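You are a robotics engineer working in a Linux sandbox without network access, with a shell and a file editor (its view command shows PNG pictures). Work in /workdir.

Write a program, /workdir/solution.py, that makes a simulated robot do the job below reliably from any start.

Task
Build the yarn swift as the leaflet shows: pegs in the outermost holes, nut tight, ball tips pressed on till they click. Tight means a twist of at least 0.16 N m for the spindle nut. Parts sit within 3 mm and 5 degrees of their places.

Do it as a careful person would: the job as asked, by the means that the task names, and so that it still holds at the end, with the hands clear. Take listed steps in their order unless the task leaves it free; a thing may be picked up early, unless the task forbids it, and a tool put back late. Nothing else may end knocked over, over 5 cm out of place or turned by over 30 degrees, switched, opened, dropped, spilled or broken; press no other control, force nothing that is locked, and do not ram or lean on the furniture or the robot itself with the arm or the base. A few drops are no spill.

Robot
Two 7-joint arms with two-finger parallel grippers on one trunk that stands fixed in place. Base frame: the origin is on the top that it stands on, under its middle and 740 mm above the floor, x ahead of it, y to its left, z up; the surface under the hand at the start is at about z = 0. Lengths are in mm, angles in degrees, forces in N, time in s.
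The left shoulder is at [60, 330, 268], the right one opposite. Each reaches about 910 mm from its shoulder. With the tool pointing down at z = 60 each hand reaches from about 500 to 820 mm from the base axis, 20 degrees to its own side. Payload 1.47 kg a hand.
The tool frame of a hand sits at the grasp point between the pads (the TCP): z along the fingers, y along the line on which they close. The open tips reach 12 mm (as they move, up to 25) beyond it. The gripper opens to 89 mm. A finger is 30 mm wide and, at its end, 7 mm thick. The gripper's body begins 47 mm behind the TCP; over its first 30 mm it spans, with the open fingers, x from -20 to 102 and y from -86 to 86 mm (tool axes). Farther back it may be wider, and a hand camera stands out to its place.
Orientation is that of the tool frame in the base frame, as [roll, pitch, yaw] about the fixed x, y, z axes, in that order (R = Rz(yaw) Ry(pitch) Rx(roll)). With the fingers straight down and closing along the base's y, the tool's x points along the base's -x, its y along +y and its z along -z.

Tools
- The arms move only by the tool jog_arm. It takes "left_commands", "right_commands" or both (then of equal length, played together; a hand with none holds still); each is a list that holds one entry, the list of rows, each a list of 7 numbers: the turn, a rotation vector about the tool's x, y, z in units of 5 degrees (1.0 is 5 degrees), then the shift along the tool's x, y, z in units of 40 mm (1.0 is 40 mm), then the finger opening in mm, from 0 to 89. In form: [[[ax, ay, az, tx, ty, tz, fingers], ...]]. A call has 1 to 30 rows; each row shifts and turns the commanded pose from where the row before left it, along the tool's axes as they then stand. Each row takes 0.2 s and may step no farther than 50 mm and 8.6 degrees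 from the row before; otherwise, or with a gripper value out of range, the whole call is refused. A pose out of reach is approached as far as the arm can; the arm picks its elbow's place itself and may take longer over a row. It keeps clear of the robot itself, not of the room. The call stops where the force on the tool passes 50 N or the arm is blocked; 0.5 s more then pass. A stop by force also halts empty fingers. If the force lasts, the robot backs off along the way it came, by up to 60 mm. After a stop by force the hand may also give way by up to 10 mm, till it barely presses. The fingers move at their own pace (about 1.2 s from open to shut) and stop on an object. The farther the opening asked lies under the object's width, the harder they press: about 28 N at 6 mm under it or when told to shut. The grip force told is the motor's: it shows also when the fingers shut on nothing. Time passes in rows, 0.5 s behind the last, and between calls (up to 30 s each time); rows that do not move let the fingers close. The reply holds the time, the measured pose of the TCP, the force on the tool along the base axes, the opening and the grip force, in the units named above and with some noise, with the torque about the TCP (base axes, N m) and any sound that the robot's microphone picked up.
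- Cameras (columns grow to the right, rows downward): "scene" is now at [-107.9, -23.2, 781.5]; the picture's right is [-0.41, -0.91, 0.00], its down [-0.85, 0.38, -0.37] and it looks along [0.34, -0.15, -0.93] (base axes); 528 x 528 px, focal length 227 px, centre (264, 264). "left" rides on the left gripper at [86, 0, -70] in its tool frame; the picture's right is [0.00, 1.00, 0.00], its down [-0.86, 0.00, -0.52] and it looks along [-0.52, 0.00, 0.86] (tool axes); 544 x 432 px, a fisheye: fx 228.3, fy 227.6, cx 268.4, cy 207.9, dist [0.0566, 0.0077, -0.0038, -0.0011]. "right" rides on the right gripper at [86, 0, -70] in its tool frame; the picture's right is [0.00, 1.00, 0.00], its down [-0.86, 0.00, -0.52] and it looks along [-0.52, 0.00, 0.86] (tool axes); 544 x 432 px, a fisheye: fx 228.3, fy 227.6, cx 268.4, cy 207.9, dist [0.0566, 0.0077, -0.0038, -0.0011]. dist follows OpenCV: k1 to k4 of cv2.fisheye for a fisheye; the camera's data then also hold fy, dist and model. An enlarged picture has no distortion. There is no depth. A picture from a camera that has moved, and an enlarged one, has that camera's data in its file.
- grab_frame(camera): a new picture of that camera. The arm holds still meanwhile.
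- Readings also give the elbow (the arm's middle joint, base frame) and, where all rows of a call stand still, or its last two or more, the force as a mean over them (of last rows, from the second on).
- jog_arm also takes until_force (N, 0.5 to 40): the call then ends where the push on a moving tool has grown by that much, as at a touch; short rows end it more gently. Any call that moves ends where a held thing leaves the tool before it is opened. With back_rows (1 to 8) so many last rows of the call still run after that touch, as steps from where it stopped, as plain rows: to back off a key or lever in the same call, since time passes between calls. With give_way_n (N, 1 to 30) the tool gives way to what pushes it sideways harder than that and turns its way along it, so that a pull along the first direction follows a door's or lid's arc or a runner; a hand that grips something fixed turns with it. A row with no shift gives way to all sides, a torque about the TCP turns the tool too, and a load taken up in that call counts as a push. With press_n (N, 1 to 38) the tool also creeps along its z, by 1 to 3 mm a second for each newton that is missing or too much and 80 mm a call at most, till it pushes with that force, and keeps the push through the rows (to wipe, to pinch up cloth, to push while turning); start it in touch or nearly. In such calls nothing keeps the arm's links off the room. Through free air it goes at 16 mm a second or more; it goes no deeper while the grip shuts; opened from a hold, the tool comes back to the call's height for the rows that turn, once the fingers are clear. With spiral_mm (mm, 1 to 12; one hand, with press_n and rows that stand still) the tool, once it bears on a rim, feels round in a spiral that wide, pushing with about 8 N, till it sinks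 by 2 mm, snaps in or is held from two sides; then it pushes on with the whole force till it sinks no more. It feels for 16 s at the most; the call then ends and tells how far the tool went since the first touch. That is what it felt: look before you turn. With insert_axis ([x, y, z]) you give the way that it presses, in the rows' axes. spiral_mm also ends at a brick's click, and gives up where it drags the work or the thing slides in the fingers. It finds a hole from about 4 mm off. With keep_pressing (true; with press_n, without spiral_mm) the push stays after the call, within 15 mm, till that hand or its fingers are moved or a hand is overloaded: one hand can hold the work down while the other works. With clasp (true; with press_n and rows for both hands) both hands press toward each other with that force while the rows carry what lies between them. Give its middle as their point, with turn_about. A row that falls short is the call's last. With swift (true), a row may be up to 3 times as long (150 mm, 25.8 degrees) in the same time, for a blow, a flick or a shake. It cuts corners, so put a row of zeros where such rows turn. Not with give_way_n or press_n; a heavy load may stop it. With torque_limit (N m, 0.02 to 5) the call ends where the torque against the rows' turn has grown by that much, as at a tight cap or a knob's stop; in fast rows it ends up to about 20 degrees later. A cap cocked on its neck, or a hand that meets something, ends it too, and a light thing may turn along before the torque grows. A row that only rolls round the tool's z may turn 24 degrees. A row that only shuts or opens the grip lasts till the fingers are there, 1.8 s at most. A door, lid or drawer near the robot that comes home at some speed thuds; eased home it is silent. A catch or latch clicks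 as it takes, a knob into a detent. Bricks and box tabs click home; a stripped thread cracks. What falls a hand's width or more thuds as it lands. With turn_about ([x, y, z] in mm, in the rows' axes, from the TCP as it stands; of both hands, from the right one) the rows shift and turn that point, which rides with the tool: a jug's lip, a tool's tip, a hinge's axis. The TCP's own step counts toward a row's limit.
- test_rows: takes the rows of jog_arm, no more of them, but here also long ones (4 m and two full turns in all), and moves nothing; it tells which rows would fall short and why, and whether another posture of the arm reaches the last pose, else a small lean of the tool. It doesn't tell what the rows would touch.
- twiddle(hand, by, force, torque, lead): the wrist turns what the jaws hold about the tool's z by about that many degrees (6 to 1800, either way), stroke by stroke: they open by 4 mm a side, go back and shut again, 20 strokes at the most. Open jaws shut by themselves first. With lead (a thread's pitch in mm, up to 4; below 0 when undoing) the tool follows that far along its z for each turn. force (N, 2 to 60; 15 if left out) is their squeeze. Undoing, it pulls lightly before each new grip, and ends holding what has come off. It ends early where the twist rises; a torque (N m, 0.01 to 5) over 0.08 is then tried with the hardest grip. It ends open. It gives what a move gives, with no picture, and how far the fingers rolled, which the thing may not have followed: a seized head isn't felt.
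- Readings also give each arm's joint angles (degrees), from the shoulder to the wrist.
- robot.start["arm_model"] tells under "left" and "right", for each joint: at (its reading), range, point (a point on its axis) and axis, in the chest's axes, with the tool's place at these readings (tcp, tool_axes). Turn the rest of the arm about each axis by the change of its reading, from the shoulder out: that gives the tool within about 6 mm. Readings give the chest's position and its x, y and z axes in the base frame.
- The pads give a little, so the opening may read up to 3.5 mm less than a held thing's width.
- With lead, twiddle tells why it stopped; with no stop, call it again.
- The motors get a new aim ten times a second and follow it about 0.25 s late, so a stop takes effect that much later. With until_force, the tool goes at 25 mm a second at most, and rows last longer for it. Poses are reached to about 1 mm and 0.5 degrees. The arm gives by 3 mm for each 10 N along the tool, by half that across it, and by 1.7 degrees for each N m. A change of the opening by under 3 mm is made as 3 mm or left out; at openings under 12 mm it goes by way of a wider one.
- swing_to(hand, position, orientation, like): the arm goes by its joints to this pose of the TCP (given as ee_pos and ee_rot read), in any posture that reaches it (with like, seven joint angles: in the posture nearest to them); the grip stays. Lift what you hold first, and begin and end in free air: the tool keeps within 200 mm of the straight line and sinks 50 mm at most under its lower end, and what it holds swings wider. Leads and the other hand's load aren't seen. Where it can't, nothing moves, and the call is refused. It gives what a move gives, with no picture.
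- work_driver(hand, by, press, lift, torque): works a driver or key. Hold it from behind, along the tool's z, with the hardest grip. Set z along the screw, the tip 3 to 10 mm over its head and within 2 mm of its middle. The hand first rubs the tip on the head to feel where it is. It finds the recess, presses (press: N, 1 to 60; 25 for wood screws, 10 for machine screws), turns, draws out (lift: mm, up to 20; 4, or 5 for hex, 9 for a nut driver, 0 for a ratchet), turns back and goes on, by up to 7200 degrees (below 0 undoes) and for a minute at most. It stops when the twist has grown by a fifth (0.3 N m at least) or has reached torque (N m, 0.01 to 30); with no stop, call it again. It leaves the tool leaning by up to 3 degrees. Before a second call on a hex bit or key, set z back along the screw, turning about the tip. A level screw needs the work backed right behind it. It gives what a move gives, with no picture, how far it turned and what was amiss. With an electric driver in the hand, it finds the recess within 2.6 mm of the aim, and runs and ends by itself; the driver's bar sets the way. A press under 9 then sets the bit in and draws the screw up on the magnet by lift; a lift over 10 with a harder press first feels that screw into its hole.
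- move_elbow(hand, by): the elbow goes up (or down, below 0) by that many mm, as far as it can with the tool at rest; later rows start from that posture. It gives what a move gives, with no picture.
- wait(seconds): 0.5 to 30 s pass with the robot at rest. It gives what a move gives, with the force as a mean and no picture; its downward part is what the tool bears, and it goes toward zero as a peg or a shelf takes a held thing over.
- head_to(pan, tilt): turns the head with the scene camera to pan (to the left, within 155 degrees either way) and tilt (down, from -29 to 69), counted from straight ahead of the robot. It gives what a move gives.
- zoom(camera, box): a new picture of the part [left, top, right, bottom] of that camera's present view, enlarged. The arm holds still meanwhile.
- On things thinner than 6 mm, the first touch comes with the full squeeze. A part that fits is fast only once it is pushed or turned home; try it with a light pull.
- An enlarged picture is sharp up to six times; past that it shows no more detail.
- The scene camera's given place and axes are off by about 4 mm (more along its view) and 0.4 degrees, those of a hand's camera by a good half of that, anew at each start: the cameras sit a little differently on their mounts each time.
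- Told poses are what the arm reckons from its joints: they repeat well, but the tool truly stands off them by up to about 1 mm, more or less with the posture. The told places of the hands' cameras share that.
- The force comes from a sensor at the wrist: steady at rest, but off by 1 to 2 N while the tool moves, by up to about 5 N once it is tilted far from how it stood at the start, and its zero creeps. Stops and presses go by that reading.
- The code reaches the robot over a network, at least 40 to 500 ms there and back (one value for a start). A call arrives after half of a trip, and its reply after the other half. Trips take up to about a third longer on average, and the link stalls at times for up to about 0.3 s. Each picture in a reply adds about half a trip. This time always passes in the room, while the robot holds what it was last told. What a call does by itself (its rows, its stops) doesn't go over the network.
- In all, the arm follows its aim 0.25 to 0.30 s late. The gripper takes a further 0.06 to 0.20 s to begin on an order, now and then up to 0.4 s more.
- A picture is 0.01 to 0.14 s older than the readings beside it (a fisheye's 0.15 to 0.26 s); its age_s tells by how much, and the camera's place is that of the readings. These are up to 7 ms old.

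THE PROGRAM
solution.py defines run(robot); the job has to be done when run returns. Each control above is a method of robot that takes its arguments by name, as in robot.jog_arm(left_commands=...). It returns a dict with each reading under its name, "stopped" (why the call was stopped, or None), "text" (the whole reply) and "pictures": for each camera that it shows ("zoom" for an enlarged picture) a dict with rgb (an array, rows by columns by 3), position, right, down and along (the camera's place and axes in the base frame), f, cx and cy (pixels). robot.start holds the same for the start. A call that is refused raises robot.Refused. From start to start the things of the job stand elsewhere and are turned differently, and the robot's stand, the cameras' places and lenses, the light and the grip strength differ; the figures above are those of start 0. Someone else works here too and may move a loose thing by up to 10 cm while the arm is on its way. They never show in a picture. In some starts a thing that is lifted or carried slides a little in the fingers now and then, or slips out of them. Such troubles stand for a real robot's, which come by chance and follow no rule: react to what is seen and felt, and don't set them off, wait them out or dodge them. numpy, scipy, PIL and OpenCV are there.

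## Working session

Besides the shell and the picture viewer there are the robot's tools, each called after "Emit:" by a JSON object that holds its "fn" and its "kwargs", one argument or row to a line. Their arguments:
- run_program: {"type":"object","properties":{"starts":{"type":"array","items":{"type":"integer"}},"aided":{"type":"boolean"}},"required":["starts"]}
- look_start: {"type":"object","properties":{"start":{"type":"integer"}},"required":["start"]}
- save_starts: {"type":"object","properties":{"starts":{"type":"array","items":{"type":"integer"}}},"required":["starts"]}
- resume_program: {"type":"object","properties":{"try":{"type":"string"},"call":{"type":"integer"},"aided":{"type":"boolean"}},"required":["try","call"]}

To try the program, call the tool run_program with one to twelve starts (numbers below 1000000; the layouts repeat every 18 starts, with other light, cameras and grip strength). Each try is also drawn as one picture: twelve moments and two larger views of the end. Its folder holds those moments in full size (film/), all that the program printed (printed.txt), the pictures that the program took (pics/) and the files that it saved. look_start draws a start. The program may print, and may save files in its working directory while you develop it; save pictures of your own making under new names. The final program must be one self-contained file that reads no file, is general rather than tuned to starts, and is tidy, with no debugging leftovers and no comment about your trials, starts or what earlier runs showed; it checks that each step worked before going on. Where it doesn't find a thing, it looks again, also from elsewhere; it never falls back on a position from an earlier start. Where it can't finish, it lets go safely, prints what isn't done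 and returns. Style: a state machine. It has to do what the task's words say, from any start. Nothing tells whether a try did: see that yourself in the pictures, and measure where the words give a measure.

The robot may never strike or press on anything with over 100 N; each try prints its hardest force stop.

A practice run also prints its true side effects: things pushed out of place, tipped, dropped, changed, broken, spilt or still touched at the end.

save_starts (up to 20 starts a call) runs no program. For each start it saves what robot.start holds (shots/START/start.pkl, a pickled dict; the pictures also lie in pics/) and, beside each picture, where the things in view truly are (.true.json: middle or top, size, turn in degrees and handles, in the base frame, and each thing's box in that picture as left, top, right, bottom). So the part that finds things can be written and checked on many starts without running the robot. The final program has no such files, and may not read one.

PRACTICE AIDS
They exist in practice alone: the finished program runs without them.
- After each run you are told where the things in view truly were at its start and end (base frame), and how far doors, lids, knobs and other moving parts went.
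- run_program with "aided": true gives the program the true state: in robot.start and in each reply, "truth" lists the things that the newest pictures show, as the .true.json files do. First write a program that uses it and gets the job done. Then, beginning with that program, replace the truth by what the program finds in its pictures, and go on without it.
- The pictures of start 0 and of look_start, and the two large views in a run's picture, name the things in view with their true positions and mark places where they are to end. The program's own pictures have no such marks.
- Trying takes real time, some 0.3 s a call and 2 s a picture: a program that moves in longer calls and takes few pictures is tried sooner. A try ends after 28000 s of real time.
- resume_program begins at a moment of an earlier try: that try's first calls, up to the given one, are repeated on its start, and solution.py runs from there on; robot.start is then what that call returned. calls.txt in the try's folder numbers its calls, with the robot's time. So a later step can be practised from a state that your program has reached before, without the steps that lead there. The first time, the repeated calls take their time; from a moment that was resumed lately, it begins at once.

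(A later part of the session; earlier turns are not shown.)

```bash
cd /workdir && cat src/30_arms.py src/40_room.py
```

```text
# ---------------------------------------------------------------- the arms

class Chain:
    """One arm's joints, built from the model that the robot gives."""

    def __init__(self, model, chest):
        self.at = np.array(model['at'])
        self.limits = np.array(model['range'])
        self.points = np.array(model['point']) + chest
        self.axes = unit(np.array(model['axis']))
        self.tcp = np.array(model['tcp']) + chest
        self.tool = Rot.from_matrix(np.array(model['tool_axes']).T).as_matrix()
        self.shoulder = self.points[0]
        points, axes, tool = (v[0] for v in self.forward(np.zeros((1, 7))))
        self.signs = np.sign([axes[0, 2], axes[4, 2], axes[6, 2]])
        self.upper, self.fore = points[3] - points[1], points[4] - points[3]
        self.wrist = place_of(tool) - points[4]

    def forward(self, q):
        """Joint points, joint axes and tool poses for rows of joint angles."""
        turn, shift = np.tile(np.eye(3), (len(q), 1, 1)), np.zeros((len(q), 3))
        points, axes = [], []
        for j in range(7):
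            points.append(turn @ self.points[j] + shift)
            axes.append(turn @ self.axes[j])
            step = Rot.from_rotvec(np.outer(q[:, j] - self.at[j], self.axes[j]), degrees=True)
            turn = turn @ step.as_matrix()
            shift = points[-1] - turn @ self.points[j]
        return np.stack(points, 1), np.stack(axes, 1), frame(turn @ self.tcp + shift, turn @ self.tool)

    def inverse(self, poses):
        """Joint angles with the elbow upright for tool poses, and which of them are in reach."""
        poses = np.reshape(poses, (-1, 4, 4))
        z = poses[:, :3, 2]
        upper, fore = norm(self.upper), norm(self.fore)
        hub = place_of(poses) - self.wrist[2] * z - self.shoulder
        out = unit(hub * [1, 1, 0])
        side = unit(out - z * dot(out, z)[:, None])
        for _ in range(8):
            wrist = hub + self.wrist[0] * side
            ahead, span = np.sign(dot(wrist, out)), np.maximum(norm(wrist), 1.)
            azimuth = heading_of(wrist * ahead[:, None])
            rise = np.arctan2(norm(wrist[:, :2]) * ahead, wrist[:, 2])
            a, b = (np.arccos(np.clip((m * m + span ** 2 - n * n) / (2 * m * span), -1, 1))
                    for m, n in ((upper, fore), (fore, upper)))
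            pitch = rise + b - math.atan2(self.fore[0], self.fore[2])
            axis = flat(azimuth) * np.sin(pitch)[:, None] + UP * np.cos(pitch)[:, None]
            normal = flat(azimuth + 90)
            hinge = np.cross(axis, z)
            hinge = unit(hinge * np.sign(dot(hinge, normal))[:, None] + 1e-3 * normal)
            before, side = side, unit(np.cross(z, hinge))

        def angle(start, end, about):
            return np.degrees(np.arctan2(dot(np.cross(start, end), about), dot(start, end)))

        shoulder = np.degrees(rise - a - math.atan2(self.upper[0], self.upper[2]))
        q = np.stack([azimuth * self.signs[0], shoulder, 0 * azimuth, np.degrees(pitch) - shoulder,
                      angle(normal, hinge, axis) * self.signs[1], angle(axis, z, hinge),
                      angle(side, poses[:, :3, 0], z) * self.signs[2]], 1)
        ok = (span < upper + fore - 12) & (span > 90) & (norm(side - before) < .01)
        ok &= np.all((q > self.limits[:, 0] + 4) & (q < self.limits[:, 1] - 4), 1)
        return q, ok


def tip_reach(opening):
    """How far the fingertips stand beyond the TCP."""
    return float(np.interp(opening, (22, 32, 45, 60, 75, 89), (25, 24.7, 23.5, 20.9, 17, 12)))


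class Hand:
    """An arm with its gripper and camera. aim is the pose that the motors were last given."""

    def __init__(self, robot, name, readings):
        self.robot, self.name, self.readings = robot, name, readings
        self.chain = Chain(robot.start['arm_model'][name], np.array(robot.start['chest position']))
        lens = robot.start['pictures'][name]
        self.eye = inv(self.pose) @ Picture(lens).told
        self.lens = np.array([[lens['f'], 0, lens['cx']], [0, lens['fy'], lens['cy']], [0, 0, 1]])
        self.distortion, self.picture_size = np.array(lens['dist'], float), lens['rgb'].shape[1::-1]
        self.mount, self.calibrated = np.eye(4), False
        self.aim, self.opening = self.pose, min(self.width, 89.)
        self.load, self.load_pose = None, None

    def reading(self, what):
        return np.array(self.readings[f'{self.name}_{what}'], float)

    @property
    def pose(self):
        return frame(self.reading('ee_pos'), Rot.from_euler('xyz', self.reading('ee_rot'), degrees=True).as_matrix())

    @property
    def joints(self):
        return self.reading('joint angles')

    @property
    def width(self):
        return float(self.reading('width'))

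    def call(self, control, **arguments):
        try:
            reply = getattr(self.robot, control)(**arguments)
        except self.robot.Refused as refusal:
            raise Trouble(f'{control} was refused: {refusal}') from refusal
        self.readings.update({key: value for key, value in reply.items() if key != 'pictures'})
        return reply

    def jog(self, poses, **options):
        """One row to each of the poses. Tells why the call stopped early, if it did."""
        rows = [[*(turn_between(a, b) / 5), *(place_of(inv(a) @ b) / 40), self.opening]
                for a, b in zip([self.aim, *poses], poses)]
        stopped = self.call('jog_arm', **{f'{self.name}_commands': [np.array(rows).tolist()]}, **options)['stopped']
        if 'press_n' in options:
            self.aim = self.pose
        elif stopped:
            way = unit(place_of(poses[-1]) - place_of(self.aim))
            self.aim = shifted(self.aim, way * dot(way, place_of(self.pose) - place_of(self.aim)))
        else:
            self.aim = poses[-1]
        if norm(place_of(self.aim) - place_of(self.pose)) > 8 + .6 * norm(self.reading('contact_force')):
            self.aim = self.pose
            return stopped or 'fell short'
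        return stopped

    def glide(self, goal, step=30., **options):
        """Moves in a straight line, by step mm a row. Tells why it stopped early, if it did."""
        count = math.ceil(max(norm(place_of(goal) - place_of(self.aim)) / step,
                              norm(turn_between(self.aim, goal)) / min(step / 2, 7), 1e-3))
        poses = [between(self.aim, goal, (k + 1) / count) for k in range(count)]
        for first in range(0, count, 30):
            stopped = self.jog(poses[first:first + 30], **options)
            if stopped:
                return stopped
        return None

    def move(self, goal, step=30., **options):
        stopped = self.glide(goal, step, **options)
        if stopped:
            raise Trouble(f'the {self.name} hand was stopped: {stopped}')

    def home_in(self, goal, tolerance=.35):
        """Comes down on a pose, again and again with the miss taken out, as the joints have play."""
        aim = goal
        for _ in range(3):
            self.move(raised(aim, 8))
            self.jog([raised(aim, 4), aim])
            miss = place_of(goal) - place_of(self.pose)
            if norm(miss[:2]) < tolerance:
                break
            aim = shifted(aim, .7 * miss)

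    def swing(self, goal, joints):
        angles = Rot.from_matrix(goal[:3, :3]).as_euler('xyz', degrees=True)
        stopped = self.call('swing_to', hand=self.name, position=place_of(goal).tolist(),
                            orientation=angles.tolist(), like=joints.tolist())['stopped']
        self.aim = self.pose if stopped else goal
        if stopped:
            raise Trouble(f'the {self.name} arm was stopped: {stopped}')

    def set_fingers(self, opening):
        self.opening = float(np.clip(opening, 0, 89))
        for _ in range(3):
            before = self.width
            self.jog([self.aim] * 2)
            if abs(self.width - self.opening) < 2 or abs(self.width - before) < .5 or self.reading('finger_force') > 15:
                break

    def look(self, point, radius):
        """An enlarged picture of what lies within radius of a point."""
        local = carry(inv(self.pose @ self.eye), point)
        middle = cv2.fisheye.distortPoints(local[None, None, :2] / max(local[2], 1.), self.lens, self.distortion)[0, 0]
        half = int(np.clip(self.lens[0, 0] * radius / norm(local), 36, 140))
        corner = np.clip(middle - half, 0, np.array(self.picture_size) - 2 * half).astype(int)
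        return self.zoom([*corner.tolist(), *(corner + 2 * half).tolist()])

    def zoom(self, box):
        data = self.call('zoom', camera=self.name, box=box)['pictures']['zoom']
        return Picture(data, self.mount, (self.pose, self.width, tip_reach(self.width)))


# ---------------------------------------------------------------- keeping clear of things

# A box about a pose; radius rounds its upright edges outward and pad all of them.
Obstacle = namedtuple('Obstacle', 'pose half radius pad', defaults=(0., 0.))
TABLE_NEAR, TABLE_FAR, WALL_GAP = -45., 750., 85.
LEAFLET_SLANT, LEAFLET_LEAN = 305., 30.


def post(x, y, radius, bottom, top):
    return Obstacle(frame((x, y, (bottom + top) / 2)), (0, 0, (top - bottom) / 2), radius)


MAST = [post(0, 0, 52, 0, 98), Obstacle(nudge([-72, 0, 450, 0, -4.6, 0]), (0, 0, 380), 34.)]


def obstacles_of(name, pose):
    kind = KINDS[name]
    if name == 'leaflet':
        sheet = pose @ nudge([0, 0, 0, -LEAFLET_LEAN, 0, 0]) @ frame((0, 0, LEAFLET_SLANT / 2))
        return [Obstacle(sheet, (kind.length / 2, 2, LEAFLET_SLANT / 2)),
                Obstacle(pose @ frame((0, 230, kind.top / 2)), (kind.length / 2, 80, kind.top / 2))]
    middle, half = pose @ frame((0, 0, (kind.bottom + kind.top) / 2)), (kind.top - kind.bottom) / 2
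    if not kind.length:
        return [Obstacle(middle, (0, 0, half), kind.width / 2)]
    found = [Obstacle(middle, (kind.length / 2, kind.width / 2, half))]
    if name == 'base':
        found.append(Obstacle(pose @ frame((0, 0, SPINDLE_TOP / 2)), (0, 0, SPINDLE_TOP / 2), 4.))
    return found


def gaps(obstacles, balls):
    """The least distance between the obstacles and each row of balls (x, y, z, radius)."""
    centres = balls[..., :3].reshape(-1, 3).T
    least = np.full(centres.shape[1], 999.)
    for o in obstacles:
        x, y, z = abs(o.pose[:3, :3].T @ (centres - place_of(o.pose)[:, None])) - np.reshape(o.half, (3, 1))
        side = np.sqrt(np.maximum(x, 0) ** 2 + np.maximum(y, 0) ** 2) + np.minimum(np.maximum(x, y), 0) - o.radius
        gap = np.sqrt(np.maximum(side, 0) ** 2 + np.maximum(z, 0) ** 2) + np.minimum(np.maximum(side, z), 0)
        least = np.minimum(least, gap - o.pad)
    return (least.reshape(balls.shape[:-1]) - balls[..., 3]).min(-1)


def placed(poses, balls):
    """Balls given in a frame, at each of that frame's poses."""
    centres = balls[:, :3] @ np.swapaxes(poses[..., :3, :3], -1, -2) + place_of(poses)[..., None, :]
    return np.concatenate([centres, np.broadcast_to(balls[:, 3:], centres.shape[:-1] + (1,))], -1)


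def part_balls(name):
    kind = KINDS[name]
    if kind.length:
        end = (kind.length - kind.width) / 2 + 4
        return np.array([(x, 0, kind.top / 2, kind.width / 2) for x in np.linspace(-end, end, int(end / 10))])
    heights = np.arange(kind.bottom + 7, kind.top, 14) if name == 'peg' else [kind.top / 2]
    return np.array([(0, 0, z, kind.width / 2) for z in heights])


def gripper_balls(opening):
    pad, tip, knuckle = opening / 2, tip_reach(opening), 33 + .43 * opening
    half = [(x, pad + 3.5, tip - 4, 4) for x in (-11, 0, 11)]
    half += [(x, pad + 6, tip - back, 6.5) for x in (-9, 9) for back in (15, 27)]
    half += [(0, pad + 16, -14, 15), (0, knuckle, -34, 16), (0, 28, -64, 20), (0, 16, -112, 34), (-34, 8, -92, 20)]
    middle = [(0, 0, -66, 19), (50, 0, -80, 18), (86, 0, -72, 20), (0, 0, -160, 44)]
    return np.array(half + [(x, -y, z, r) for x, y, z, r in half] + middle)


def arm_balls(chain, q):
    """Balls along the upper arm and along the rest of the arm, and the tool's poses."""
    points, axes, tool = chain.forward(q)
    shoulder, top, elbow, wrist, hub = (points[:, j] for j in (1, 2, 3, 4, 6))
    fore = unit(axes[:, 4] * np.sign(dot(axes[:, 4], wrist - elbow))[:, None])

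    def stack(*balls):
        return np.stack([np.c_[centre, np.full(len(q), radius)] for centre, radius in balls], 1)

    upper = stack((shoulder, 68), *((shoulder + (top - shoulder) * share, 62) for share in (.25, .5, .75)))
    rest = stack((elbow, 80), *((wrist - fore * back, 56) for back in (280, 210, 140, 70)), (wrist, 60),
                 (hub, 44), (hub - tool[:, :3, 2] * 50, 48), (hub - tool[:, :3, 2] * 97, 56))
    return upper, rest, tool


class Room:
    """What stands where, and ways for the arms between it."""
    MARGIN = 25.

    def __init__(self, hands):
        self.hands, self.parts = hands, []
        self.table_sides = None

    def named(self, *names):
        return [part for part in self.parts if part.name in names]

    def take_stock(self, pictures, built):
        """Finds everything that is not built in yet."""
        parts = list(built)
        for patch, names in KIT.items():
            names = list(names)
            same = [part for part in built if part.kind.patch == patch]
            for part in same:
                names.remove(part.name)
            mounted = [o for part in same for o in obstacles_of(part.name, part.pose)]
            sightings = []
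            for picture in pictures if names else ():
                for s in sight(picture, patch, len(KIT[patch]) + 2):
                    ray = np.linspace(place_of(s.pose), place_of(picture.pose), 60)
                    if gaps(mounted, np.c_[ray, np.full(60, 6)]) > 0:
                        sightings.append(s)
            sightings.sort(key=lambda s: -s.score)
            for name in names:
                taken = self.columns() + [o for part in parts for o in obstacles_of(part.name, part.pose)]
                free = [s for s in sightings if gaps(taken, np.array([[*place_of(s.pose)[:2], 3, 6]])) > 0]
                if not free:
                    raise Trouble(f'the {name} was not found')
                parts.append(Part(name, free[0].pose))
        rack = next(part for part in parts if part.name == 'rack')
        self.parts = parts + [Part('peg', rack.pose @ frame((x, 0, 22))) for x in RACK_PLACES]
        if not built:
            leaflet, = self.named('leaflet')
            near, far = sorted(self.named('base', 'foot'), key=lambda p: norm(place_of(p.pose - leaflet.pose)))
            near.name, far.name = 'base', 'foot'

    def walls(self):
        return [Obstacle(frame((0, self.table_sides[0] - WALL_GAP - 500, 0)), (2000, 500, 2000)),
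                Obstacle(frame((TABLE_FAR + WALL_GAP + 500, 0, 0)), (500, 2000, 2000))]

    def columns(self):
        return [post(*hand.chain.shoulder[:2], 64, 0, 290) for hand in self.hands]

    def obstacles(self, hand, without=()):
        """Everything that a hand's arm has to keep clear of, but the table."""
        found = self.walls() + MAST + self.columns()
        for other in self.hands:
            if other is not hand:
                upper, rest, tool = arm_balls(other.chain, other.joints[None])
                balls = np.vstack([upper[0], rest[0], placed(tool[0], gripper_balls(other.opening)[-8:])])
                found += [Obstacle(frame(ball[:3]), (0, 0, 0), 0., ball[3] + 15) for ball in balls]
        return found + [o for part in self.parts if part is not hand.load and part not in without
                        for o in obstacles_of(part.name, part.pose)]

    def clearance(self, hand, q, obstacles, tool_balls):
        """How far the arm, with these balls at its tool, keeps from the obstacles and from itself."""
        upper, rest, tool = arm_balls(hand.chain, q)
        carried = placed(tool, tool_balls)
        apart = norm(carried[:, :, None, :3] - upper[:, None, :, :3]) - carried[:, :, None, 3] - upper[:, None, :, 3]
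        return np.minimum.reduce([gaps(obstacles, np.hstack([rest, carried])), apart.min((1, 2)),
                                  gaps(self.walls(), upper) + self.MARGIN])

    def route(self, hand, start, goal, obstacles, tool_balls):
        """Joint angles to swing through, one after the other, from start to goal; or None."""
        obstacles = obstacles + [Obstacle(frame((0, 0, -500)), (2000, 2000, 500))]
        ends = hand.chain.forward(np.stack([start, goal]))[2]
        vias = [raised(end, by) for end in ends for by in (40, 90, 150, 220)]
        foot = hand.chain.shoulder * [1, 1, 0]
        for share in (0, .5, 1):
            pose = hand.chain.forward((start + (goal - start) * share)[None])[2][0]
            out = unit(place_of(pose) * [1, 1, 0] - foot)
            vias += [frame(foot + out * radius + UP * z, pose[:3, :3])
                     for radius in (240, 340, 440) for z in (200, 290, 380)]
        q, ok = hand.chain.inverse(np.array(vias))
        q = q[ok]
        nodes = np.vstack([start, goal, q[self.clearance(hand, q, obstacles, tool_balls) > self.MARGIN]])
        allowed = np.minimum(self.clearance(hand, nodes, obstacles, tool_balls) - 3, self.MARGIN)
        cost = norm((nodes[:, None] - nodes) * [1, 1, 1, .7, .3, .3, .3]) + 25
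        clear = set()
        while True:
            before = dijkstra(cost, indices=0, return_predecessors=True)[1]
            if before[1] < 0:
                return None
            path = [1]
            while path[0]:
                path.insert(0, before[path[0]])
            for a, b in set(zip(path, path[1:])) - clear:
                shares = np.linspace(0, 1, 6 + int(abs(nodes[b] - nodes[a]).max() / 2))
                line = nodes[a] + shares[:, None] * (nodes[b] - nodes[a])
                gone = np.r_[0, np.cumsum(norm(np.diff(place_of(hand.chain.forward(line)[2]), axis=0)))]
                needed = np.minimum(np.minimum(allowed[a] + .1 * gone, allowed[b] + .1 * (gone[-1] - gone)), self.MARGIN)
                if np.any(self.clearance(hand, line, obstacles, tool_balls) < needed):
                    cost[a, b] = cost[b, a] = 0
                    break
                clear.add((a, b))
            else:
                return nodes[path[1:]]

    def travel(self, hand, goal):
        """Swings a hand, with what it holds, to a pose in free air."""
        q, ok = hand.chain.inverse(goal)
        balls = gripper_balls(hand.width)
        if hand.load:
            balls = np.vstack([balls, placed(hand.load_pose, part_balls(hand.load.name))])
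        path = self.route(hand, hand.joints, q[0], self.obstacles(hand), balls) if ok[0] else None
        if path is None:
            raise Trouble(f'the {hand.name} hand has no free way to {place_of(goal).round()}')
        stops = []
        for a, b in zip([hand.joints, *path], path):
            count = 1 + int(abs(b - a)[0] / 75)
            stops += [a + (b - a) * (k + 1) / count for k in range(count)]
        for joints in stops[:-1]:
            hand.swing(hand.chain.forward(joints[None])[2][0], joints)
        hand.swing(goal, stops[-1])
```

```bash
cd /workdir && cat src/50_plan.py src/60_job.py
```

```text
# ---------------------------------------------------------------- planning

HOVER, FINGER_PLAY = 70., 14.
ARM_LEVEL = 70.
QUARTERS = (0, 90, 180, 270)

# A step of the leaflet: the part, the step whose part carries it, and its place on that part.
Step = namedtuple('Step', 'name on place')
STEPS = [
    Step('base', None, np.eye(4)),
    Step('foot', 0, upright((0, 0, 0), 90)),
    Step('spacer', 0, frame((0, 0, 22))),
    Step('washer', 0, frame((0, 0, 62))),
    Step('lower arm', 0, frame((0, 0, ARM_LEVEL))),
    Step('upper arm', 4, upright((0, 0, 0), 90)),
    Step('washer', 0, frame((0, 0, ARM_LEVEL + 18))),
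    Step('nut', 0, frame((0, 0, ARM_LEVEL + 28))),
    *(Step('peg', arm, upright(flat(yaw) * PEG_RADIUS + UP * 18, yaw)) for arm in (4, 5) for yaw in (0, 180)),
    *(Step('ball', peg, frame((0, 0, 91.3))) for peg in range(8, 12)),
]

# How a part is taken: the width between the fingers, the height of the hold, how low the tips
# may go, and the choices of lean, of the place along a bar and of the camera's heading.
Grip = namedtuple('Grip', 'width height floor leans offsets headings', defaults=((0,), (0,)))
GRIPS = {
    'base': Grip(8.2, 78, 58, (0, 15, 28), (0,), range(0, 180, 15)),
    'foot': Grip(40, 12, 2.5, (0, 12), (68,)),
    'lower arm': Grip(34, 10, 2, (0, 12, -12), (44, 70), (180, 0)),
    'upper arm': Grip(34, 10, 2, (0, 12, -12), (44, 70), (180, 0)),
    'spacer': Grip(38, 34, 27, (0, 12, -12)),
    'washer': Grip(32, 4, 1, (0, 7, -7)),
    'nut': Grip(30.5, 7, 3, (0,)),
    'peg': Grip(14, 62, 45, (0, 15, -15, 30)),
    'ball': Grip(27.8, 10, 1.5, (0, 12, -12)),
}

# hold is the tool's pose in the part's frame; pick and put are the tool's poses in the room.
Move = namedtuple('Move', 'score hand hold pick put')


def holds_of(name):
    """Tool poses in a part's frame, each with its drawback."""
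    grip, found = GRIPS[name], []
    for lean, offset, heading in product(grip.leans, grip.offsets, grip.headings):
        a = math.radians(lean)
        beyond = (grip.height - grip.floor - 15 * abs(math.sin(a))) / math.cos(a)
        pose = downward((offset, 0, grip.height), heading, lean) @ frame((0, 0, beyond - tip_reach(grip.width)))
        found.append((pose, abs(lean) * 12 / max(*grip.leans, 1) + offset / 3 - grip.offsets[0] / 3))
    return found


def turns_of(name):
    return upright((0, 0, 0), np.arange(0., 360, 180 if KINDS[name].length else 15))


def rise_over(name, target):
    """How far over its place a part is brought, so that the camera sees that place."""
    if name in ('peg', 'ball') or target[2, 3] < 1 and name != 'foot':
        return 60.
    return SPINDLE_TOP - target[2, 3] + (30 if KINDS[name].length else 62 if name == 'spacer' else 42)


def ease(room, hand, poses, rise, obstacles, opening):
    """How well a hand can work at each pose and above it: a score and the joint angles."""
    q, ok = hand.chain.inverse(np.concatenate([poses, raised(poses, rise)]))
    gap = np.full(len(q), -1.)
    if ok.any():
        gap[ok] = room.clearance(hand, q[ok], obstacles, gripper_balls(opening))
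    gap = gap.reshape(2, -1).min(0)
    q = q[:len(poses)]
    score = np.minimum(gap, 20) - np.maximum(abs(q[:, 6]) - 60, 0) / 20 - np.maximum(abs(q[:, 3] - 104) - 64, 0) / 2
    return np.where(gap > 2, score, -np.inf), q


def moves_for(room, hand, part, target):
    """Ways for one hand to bring a part to a target pose, the best first."""
    obstacles = room.obstacles(hand, without=[part])
    opening, turns = GRIPS[part.name].width + FINGER_PLAY, turns_of(part.name)
    below = [p for p in room.parts if p.fitted and norm(place_of(p.pose)[:2] - place_of(target)[:2]) < 10]
    beside = room.obstacles(hand, without=[part] + below)
    found = []
    for hold, drawback in holds_of(part.name):
        picks, puts = part.pose @ turns @ hold, target @ turns @ hold
        pick_scores, pick_q = ease(room, hand, picks, HOVER, obstacles, opening)
        if pick_scores.max() == -np.inf:
            continue
        put_scores, put_q = ease(room, hand, puts, rise_over(part.name, target), beside, opening)
        scores = pick_scores[:, None] + put_scores - abs(pick_q[:, None, 6] - put_q[:, 6]) / 40 - drawback
        for i, j in zip(*np.unravel_index(np.argsort(-scores, None)[:4], scores.shape)):
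            if scores[i, j] > -np.inf:
                found.append(Move(scores[i, j], hand, hold, picks[i], puts[j]))
    return sorted(found, key=lambda move: -move.score)


def can_carry(room, part, move, target):
    """Whether a free way leads from where a part is lifted to where it is lowered."""
    ends = np.stack([raised(move.pick, HOVER), raised(move.put, rise_over(part.name, target))])
    q = move.hand.chain.inverse(ends)[0]
    balls = np.vstack([gripper_balls(GRIPS[part.name].width), placed(inv(move.hold), part_balls(part.name))])
    obstacles = room.obstacles(move.hand, without=[part])
    return (room.clearance(move.hand, q, obstacles, balls).min() > 1
            and room.route(move.hand, q[0], q[1], obstacles, balls) is not None)


def best_move(room, hand, parts, target):
    """The best way for a hand to bring one of the parts to the target: the part and the move."""
    options = [(part, move) for part in parts for move in moves_for(room, hand, part, target)]
    options.sort(key=lambda option: -option[1].score)
    return next((option for option in options[:8] if can_carry(room, *option, target)), None)


def rank_sites(room, hand):
    """Poses for the base foot around where it lies, by the room that they leave the swift and the hand."""
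    base, = room.named('base')
    grid = np.stack(np.meshgrid(np.arange(-100., 241, 10), np.arange(-200., 201, 10), np.arange(-85., 86, 5)), -1).reshape(-1, 3)
    sites = upright(place_of(base.pose) + grid * [1, 1, 0], yaw_of(base.pose) + grid[:, 2])
    fixed = room.walls() + MAST + room.columns()
    lying = fixed + [o for p in room.parts if p is not base for o in obstacles_of(p.name, p.pose)]
    standing = fixed + [o for p in room.named('leaflet', 'rack') for o in obstacles_of(p.name, p.pose)]
    standing += [post(*place_of(p.pose)[:2], 60 if p.kind.length else 30, 0, 200)
                 for p in room.named('lower arm', 'upper arm', 'washer', 'nut', 'peg', 'ball')]

    def cross(radii, z, radius):
        return np.array([(*(flat(yaw) * r)[:2], z, radius) for yaw in QUARTERS for r in radii])

    ends = placed(sites, cross([PEG_RADIUS], 0, 0))[..., :2]
    spans = norm(ends - hand.chain.shoulder[:2])
    score = np.minimum.reduce([norm(place_of(sites)[:, :2] - hand.chain.shoulder[:2]) - 195,
                               spans.min(1) - 130, 620 - spans.max(1), ends[..., 0].min(1) - 60,
                               ends[..., 1].min(1) - room.table_sides[0], room.table_sides[1] - ends[..., 1].max(1)])
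    for obstacles, balls in ((lying, cross(range(30, 140, 26), 11, 22)),
                             (standing, np.vstack([cross(range(80, 210, 25), 78, 19), cross([PEG_RADIUS], 170, 25)]))):
        open_ = score > 0
        score[open_] = np.minimum(score[open_], gaps(obstacles, placed(sites[open_], balls)))
    score = np.minimum(score, 45) - norm(grid[:, :2]) / 60 - abs(grid[:, 2]) / 40 - 999 * (score < 5)
    while score.max() > -100:
        best = score.argmax()
        yield sites[best], score[best]
        score[norm((grid - grid[best]) * [1, 1, 2]) < 35] = -999


# ---------------------------------------------------------------- the job

TABLE_LENGTH = 1400.
SURVEY_BOX = [130, 0, 410, 245]
VIEWS = ((310, (260, 710, 1160)), (250, (170, 520, 870, 1220)), (380, (330, 620, 910, 1200)))
ARM_END = [Block(-60, 20, 33.6, -18, 0), Bore(0, 0, 5.15)]
PEG_END = [Drum(80, 7, 91.3, 7, 'top'), *KINDS['peg'].solids[2:]]
SEEN = .45
NUT_PITCH, NUT_TWIST = 1.25, .23


class Job:
    """The state machine. Each state is a method that returns the next one."""

    def __init__(self, robot):
        readings = {key: value for key, value in robot.start.items() if key != 'pictures'}
        self.hands = [Hand(robot, name, readings) for name in ('left', 'right')]
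        self.room = Room(self.hands)
        self.room.table_sides = table_sides([Picture(robot.start['pictures']['scene'])])
        self.built = []
        self.worker = self.site = self.part = self.move = self.target = None
        self.parked, self.surveys, self.troubles = set(), 0, 0

    @property
    def step(self):
        return STEPS[len(self.built)]

    @property
    def hand(self):
        return self.move.hand

    # -- helpers

    def park(self, hand):
        if hand.name in self.parked:
            return
        foot = hand.chain.shoulder * [1, 1, 0]
        for azimuth in np.sign(foot[1]) * np.array([60, 30, 0]):
            pose = downward(foot + flat(azimuth) * 250 + UP * 560, azimuth)
            if self.room.clearance(hand, hand.chain.inverse(pose)[0], self.room.walls(), gripper_balls(89))[0] > 25:
                break
        self.room.travel(hand, pose)
        self.parked.add(hand.name)

    def send(self, hand, pose):
        """Brings a hand to a pose, with the other one out of the way."""
        for other in self.hands:
            if other is not hand:
                self.park(other)
        self.parked.discard(hand.name)
        self.room.travel(hand, pose)

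    def measure(self, hand, part):
        """Measures a part that lies under the hand. A bar may turn out to be its twin."""
        kind = part.kind
        middle = place_of(part.pose) + UP * (50 if part.name == 'base' else kind.top / 2)
        picture = hand.look(middle, 70 if kind.length else max(kind.width, kind.top * .8) / 2 + 18)

        def fitted(name):
            return fit([picture], KINDS[name].solids + SPINDLE * (name == 'base'), part.pose,
                       (8, 8, 0, 0, 0, 3 * bool(kind.length)), (12, 12, 0))

        name = part.name
        if kind.length:
            notched, plain = KIT[kind.patch]
            name = notched if shows(picture, [Notch(kind.width / 2 + 1.8, kind.width, kind.top)], fitted(notched).pose) > .5 else plain
        found = fitted(name)
        if found.support < SEEN:
            raise Trouble(f'the {part.name} is not where it was seen')
        if name != part.name:
            self.room.named(name)[0].name, part.name = part.name, name
        part.pose = found.pose

    def measure_load(self, hand):
        """Measures how the hand holds its part."""
        kind, pose = hand.load.kind, hand.pose @ hand.load_pose
        pictures = [hand.look(place_of(pose) + UP * min(kind.top / 2, 15), 45 if kind.length else kind.width / 2 + 22)]
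        if kind.length:
            pictures.append(hand.look(carry(pose, (kind.length / 4 + 40, 0, kind.top)), 60))
        found = fit(pictures, kind.solids, pose, (3, .4, 0, 0, 0, 0), (5, 0, 0))
        slipped = fit(pictures, kind.solids, pose, (3, .4, 1.5, .3, 2, .3 * bool(kind.length)), (5, 0, 3))
        if slipped.support > found.support + .1:
            found = slipped
        if kind.length:
            found = fit(pictures[:1], kind.solids[-1:], found.pose, (2, 1, 0, 0, 0, 0), (2, 0, 0))
        if found.support < SEEN:
            raise Trouble(f'the {hand.load.name} is not in the fingers as it was taken')
        hand.load_pose = inv(hand.pose) @ found.pose

    def measure_seat(self, hand):
        """Measures the spindle, hole or stud that the present part goes onto."""
        step, carrier = self.step, self.built[self.step.on]
        if step.name == 'peg':
            pose, solids, height = carrier.pose @ step.place, ARM_END, 0
        elif step.name == 'ball':
            pose, solids, height = carrier.pose, PEG_END, PEG_TOP - 5
        else:
            pose, solids, height = self.built[0].pose, SPINDLE, SPINDLE_TOP - 4
        found = fit([hand.look(place_of(pose) + UP * height, 24)], solids, pose,
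                    (5, 5, 0, 0, 0, 2 * (step.name == 'peg')), (9, 9, 0))
        if found.support < SEEN:
            raise Trouble(f'the place for the {step.name} is not where it was')
        shift = (place_of(found.pose) - place_of(pose)) * [1, 1, 0]
        if step.name == 'peg':
            carrier.pose = upright(place_of(carrier.pose), yaw_of(carrier.pose) + heading_of(
                place_of(found.pose) - place_of(carrier.pose)) - yaw_of(pose))
            return shifted(pose, shift)
        for part in [carrier] if step.name == 'ball' else self.built:
            part.pose = shifted(part.pose, shift)
        return carrier.pose @ step.place

    # -- states

    def survey(self):
        right, pictures = self.room.table_sides[0], []
        x, ys = VIEWS[self.surveys % len(VIEWS)]
        self.surveys += 1
        for y in right + np.array(ys):
            hand = min(self.hands, key=lambda h: abs(h.chain.shoulder[1] - y))
            self.send(hand, downward((x, y, 430), 0))
            pictures.append(hand.zoom(SURVEY_BOX))
        right = min(right, table_sides(pictures)[0])
        self.room.table_sides = right, right + TABLE_LENGTH
        self.room.take_stock(pictures, self.built)
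        return self.choose if self.built else self.plan_site

    def plan_site(self):
        base, = self.room.named('base')
        self.worker = min(self.hands, key=lambda h: norm(h.chain.shoulder - place_of(base.pose)))
        for hand in self.hands:
            if hand is not self.worker:
                self.park(hand)
        self.site = next(rank_sites(self.room, self.worker))[0]
        return self.choose

    def choose(self):
        step = self.step
        self.target = self.site if step.on is None else self.built[step.on].pose @ step.place
        found = best_move(self.room, self.worker, [p for p in self.room.named(step.name) if not p.fitted], self.target)
        if found is None:
            raise Trouble(f'the {step.name} cannot be brought to its place')
        self.part, self.move = found
        return self.approach

    def approach(self):
        hand, part = self.hand, self.part
        self.send(hand, raised(self.move.pick, HOVER))
        hand.set_fingers(GRIPS[part.name].width + FINGER_PLAY)
        name, before = part.name, part.pose
        self.measure(hand, part)
        if part.name != name:
            return self.plan_site if name == 'base' else self.choose
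        self.move = self.move._replace(pick=part.pose @ inv(before) @ self.move.pick)
        return self.pick

    def pick(self):
        hand, part, pick = self.hand, self.part, self.move.pick
        hand.move(raised(pick, 45))
        hand.move(raised(pick, 10), 6, until_force=8)
        hand.home_in(raised(pick, 4), .6)
        hand.move(shifted(hand.aim, -UP * (hand.pose[2, 3] - pick[2, 3])), 2)
        hand.set_fingers(0)
        if abs(hand.width + 1.5 - GRIPS[part.name].width) > 3.5:
            raise Trouble(f'the fingers did not close on the {part.name}')
        hand.load, hand.load_pose = part, inv(self.move.hold)
        along = dot(place_of(pick) - place_of(hand.pose), flat(yaw_of(pick)))
        hand.load_pose = frame(hand.pose[:3, :3].T @ (flat(yaw_of(pick)) * along + UP * (pick[2, 3] - hand.pose[2, 3]))) @ hand.load_pose
        hand.move(raised(hand.aim, 24), 4)
        hand.move(raised(hand.aim, HOVER - 24), 12)
        return self.bring

    def bring(self):
        hand, part = self.hand, self.part
        above = raised(self.move.put, rise_over(part.name, self.target))
        if part.name == 'base':
            self.send(hand, above)
            return self.set_down
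        self.send(hand, above)
        self.measure_load(hand)
        if not part.kind.length:
            self.target = self.measure_seat(hand)
        return {'nut': self.screw_on, 'peg': self.plug_in, 'ball': self.press_on}.get(part.name, self.thread_on)

    def seat_pose(self):
        """The tool's pose with the held part in its place."""
        turn = yaw_of(self.move.put @ inv(self.move.hold)) - yaw_of(self.target)
        if self.part.kind.length:
            turn = 180 * round(turn / 180)
        return self.target @ upright((0, 0, 0), turn) @ inv(self.hand.load_pose)

    def touch_down(self, goal, step=1., force=3.):
        """Lowers the hand till it touches. Tells how far over the goal that was, or None."""
        hand = self.hand
        stopped = hand.glide(raised(hand.aim, goal[2, 3] - 4 - hand.pose[2, 3]), step, until_force=force)
        return hand.pose[2, 3] - goal[2, 3] if stopped else None

    def enter(self, rim, depth):
        """Leads the held part in by depth from the tool pose at which it meets the rim."""
        hand = self.hand
        hand.home_in(raised(rim, 4))
        if self.touch_down(raised(rim, 4 - depth), 1., 8) is not None:
            hand.jog([hand.aim] * 2, press_n=8, spiral_mm=5, insert_axis=(-UP @ hand.aim[:3, :3]).tolist())
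        if hand.pose[2, 3] > rim[2, 3] - depth + 2:
            raise Trouble(f'the {self.part.name} did not go in')

    def set_down(self):
        seat = self.seat_pose()
        self.hand.move(raised(seat, 8), 8)
        self.touch_down(seat)
        return self.release

    def thread_on(self):
        hand, seat = self.hand, self.seat_pose()
        rim = raised(seat, SPINDLE_TOP - self.target[2, 3])
        if self.part.name in ('foot', 'upper arm'):
            rim = raised(rim, -self.part.kind.top / 2)
        self.enter(rim, 6)
        for _ in range(4):
            if hand.pose[2, 3] > seat[2, 3] + 8:
                self.touch_down(raised(seat, 9), 2.5, 6)
            over = self.touch_down(seat, 1.2, 4)
            if over is None or over < 2.5:
                break
        if over is not None and over > 2.5:
            raise Trouble(f'the {self.part.name} did not go down to its place')
        return self.release

    def release(self):
        hand, part = self.hand, self.part
        part.pose = upright(place_of(self.target), yaw_of(hand.pose @ hand.load_pose))
        hand.set_fingers(GRIPS[part.name].width + 12)
        hand.load = None
        top = PEG_TOP + self.target[2, 3] if part.name == 'peg' else max(SPINDLE_TOP, self.target[2, 3] + 25)
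        hand.move(raised(hand.aim, top + 50 - hand.pose[2, 3]), 15)
        part.fitted = True
        self.built.append(part)
        return self.calibrate if part.name == 'base' else self.check

    def calibrate(self):
        hand, base = self.worker, self.built[0]
        hand.set_fingers(70)
        azimuth = heading_of(place_of(base.pose) - hand.chain.shoulder)
        tip, pictures = place_of(base.pose) + UP * SPINDLE_TOP, []
        for turn, back, height in ((-110, 0, 55), (0, 0, 55), (110, 0, 55), (70, 70, 45)):
            self.send(hand, downward(tip + UP * height - flat(azimuth + turn) * back, azimuth + turn))
            pictures.append(hand.look(tip - UP * 50, 50))
        hand.mount, base.pose = fit_mount(pictures, base.kind.solids + SPINDLE, base.pose)
        base.pose = upright(place_of(base.pose) * [1, 1, 0], yaw_of(base.pose))
        return self.choose

    def check(self):
        hand, part = self.hand, self.part
        kind = part.kind
        picture = hand.look(place_of(part.pose) + UP * (kind.top + SPINDLE_TOP - part.pose[2, 3]) / 2, 60 if kind.length else 40)
        found = fit([picture], kind.solids, part.pose, (1, 1, 2, 0, 0, 3 * bool(kind.length)), (2, 2, 3))
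        if kind.length:
            part.pose = upright(place_of(part.pose), yaw_of(found.pose))
        return self.measure_cross if part.name == 'nut' else self.choose

    def recover(self):
        for hand in self.hands:
            if hand.load and hand.width > 3:
                return None
            if hand.load:
                hand.load = None
                hand.set_fingers(60)
        return self.survey

    def screw_on(self):
        hand = self.hand
        self.enter(raised(self.seat_pose(), SPINDLE_TOP - self.target[2, 3]), 6)
        self.touch_down(raised(hand.aim, -6), .6, 3)
        for _ in range(5):
            stopped = hand.call('twiddle', hand=hand.name, by=1800, force=15, torque=.07, lead=NUT_PITCH)['stopped']
            hand.aim, hand.opening = hand.pose, hand.width
            if stopped:
                return self.tighten
        raise Trouble('the nut does not come to a stop')

    def tighten(self):
        hand = self.hand
        hand.move(downward([*place_of(self.target)[:2], place_of(self.seat_pose())[2]], yaw_of(hand.pose)), 2)
        rest = hand.reading('ft_torque')[2]
        hand.set_fingers(0)
        for _ in range(20):
            hand.jog([hand.aim @ upright((0, 0, 0), turn) for turn in (1.5, 3)])
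            if hand.reading('ft_torque')[2] - rest > NUT_TWIST:
                return self.release
        raise Trouble('the nut does not get tight')

    def measure_cross(self):
        hand, lower, upper = self.worker, self.built[4], self.built[5]
        hand.set_fingers(70)
        azimuth = heading_of(place_of(upper.pose) - hand.chain.shoulder)
        heading = azimuth + wrap(yaw_of(upper.pose) - azimuth, 180)
        self.send(hand, downward(place_of(upper.pose) + UP * 130, heading))
        picture = hand.look(place_of(upper.pose) + flat(heading) * 70, 200)
        solids = upper.kind.solids[:-1]
        found = fit([picture], solids, best_turn(picture, solids, upper.pose, 44), (1, 1, 0, 0, 0, 2), (0, 0, 0))
        turn = yaw_of(found.pose) - yaw_of(upper.pose)
        for part in (lower, upper):
            part.pose = part.pose @ upright((0, 0, 0), turn)
        return self.choose

    def plug_in(self):
        raise Trouble('todo')

    def press_on(self):
        raise Trouble('todo')

    def run(self, state):
        while state:
            try:
                state = state()
            except Trouble as trouble:
                print(trouble)
                self.troubles += 1
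                state = self.recover if self.troubles < 3 else None


def run(robot):
    job = Job(robot)
    job.run(job.survey)
```

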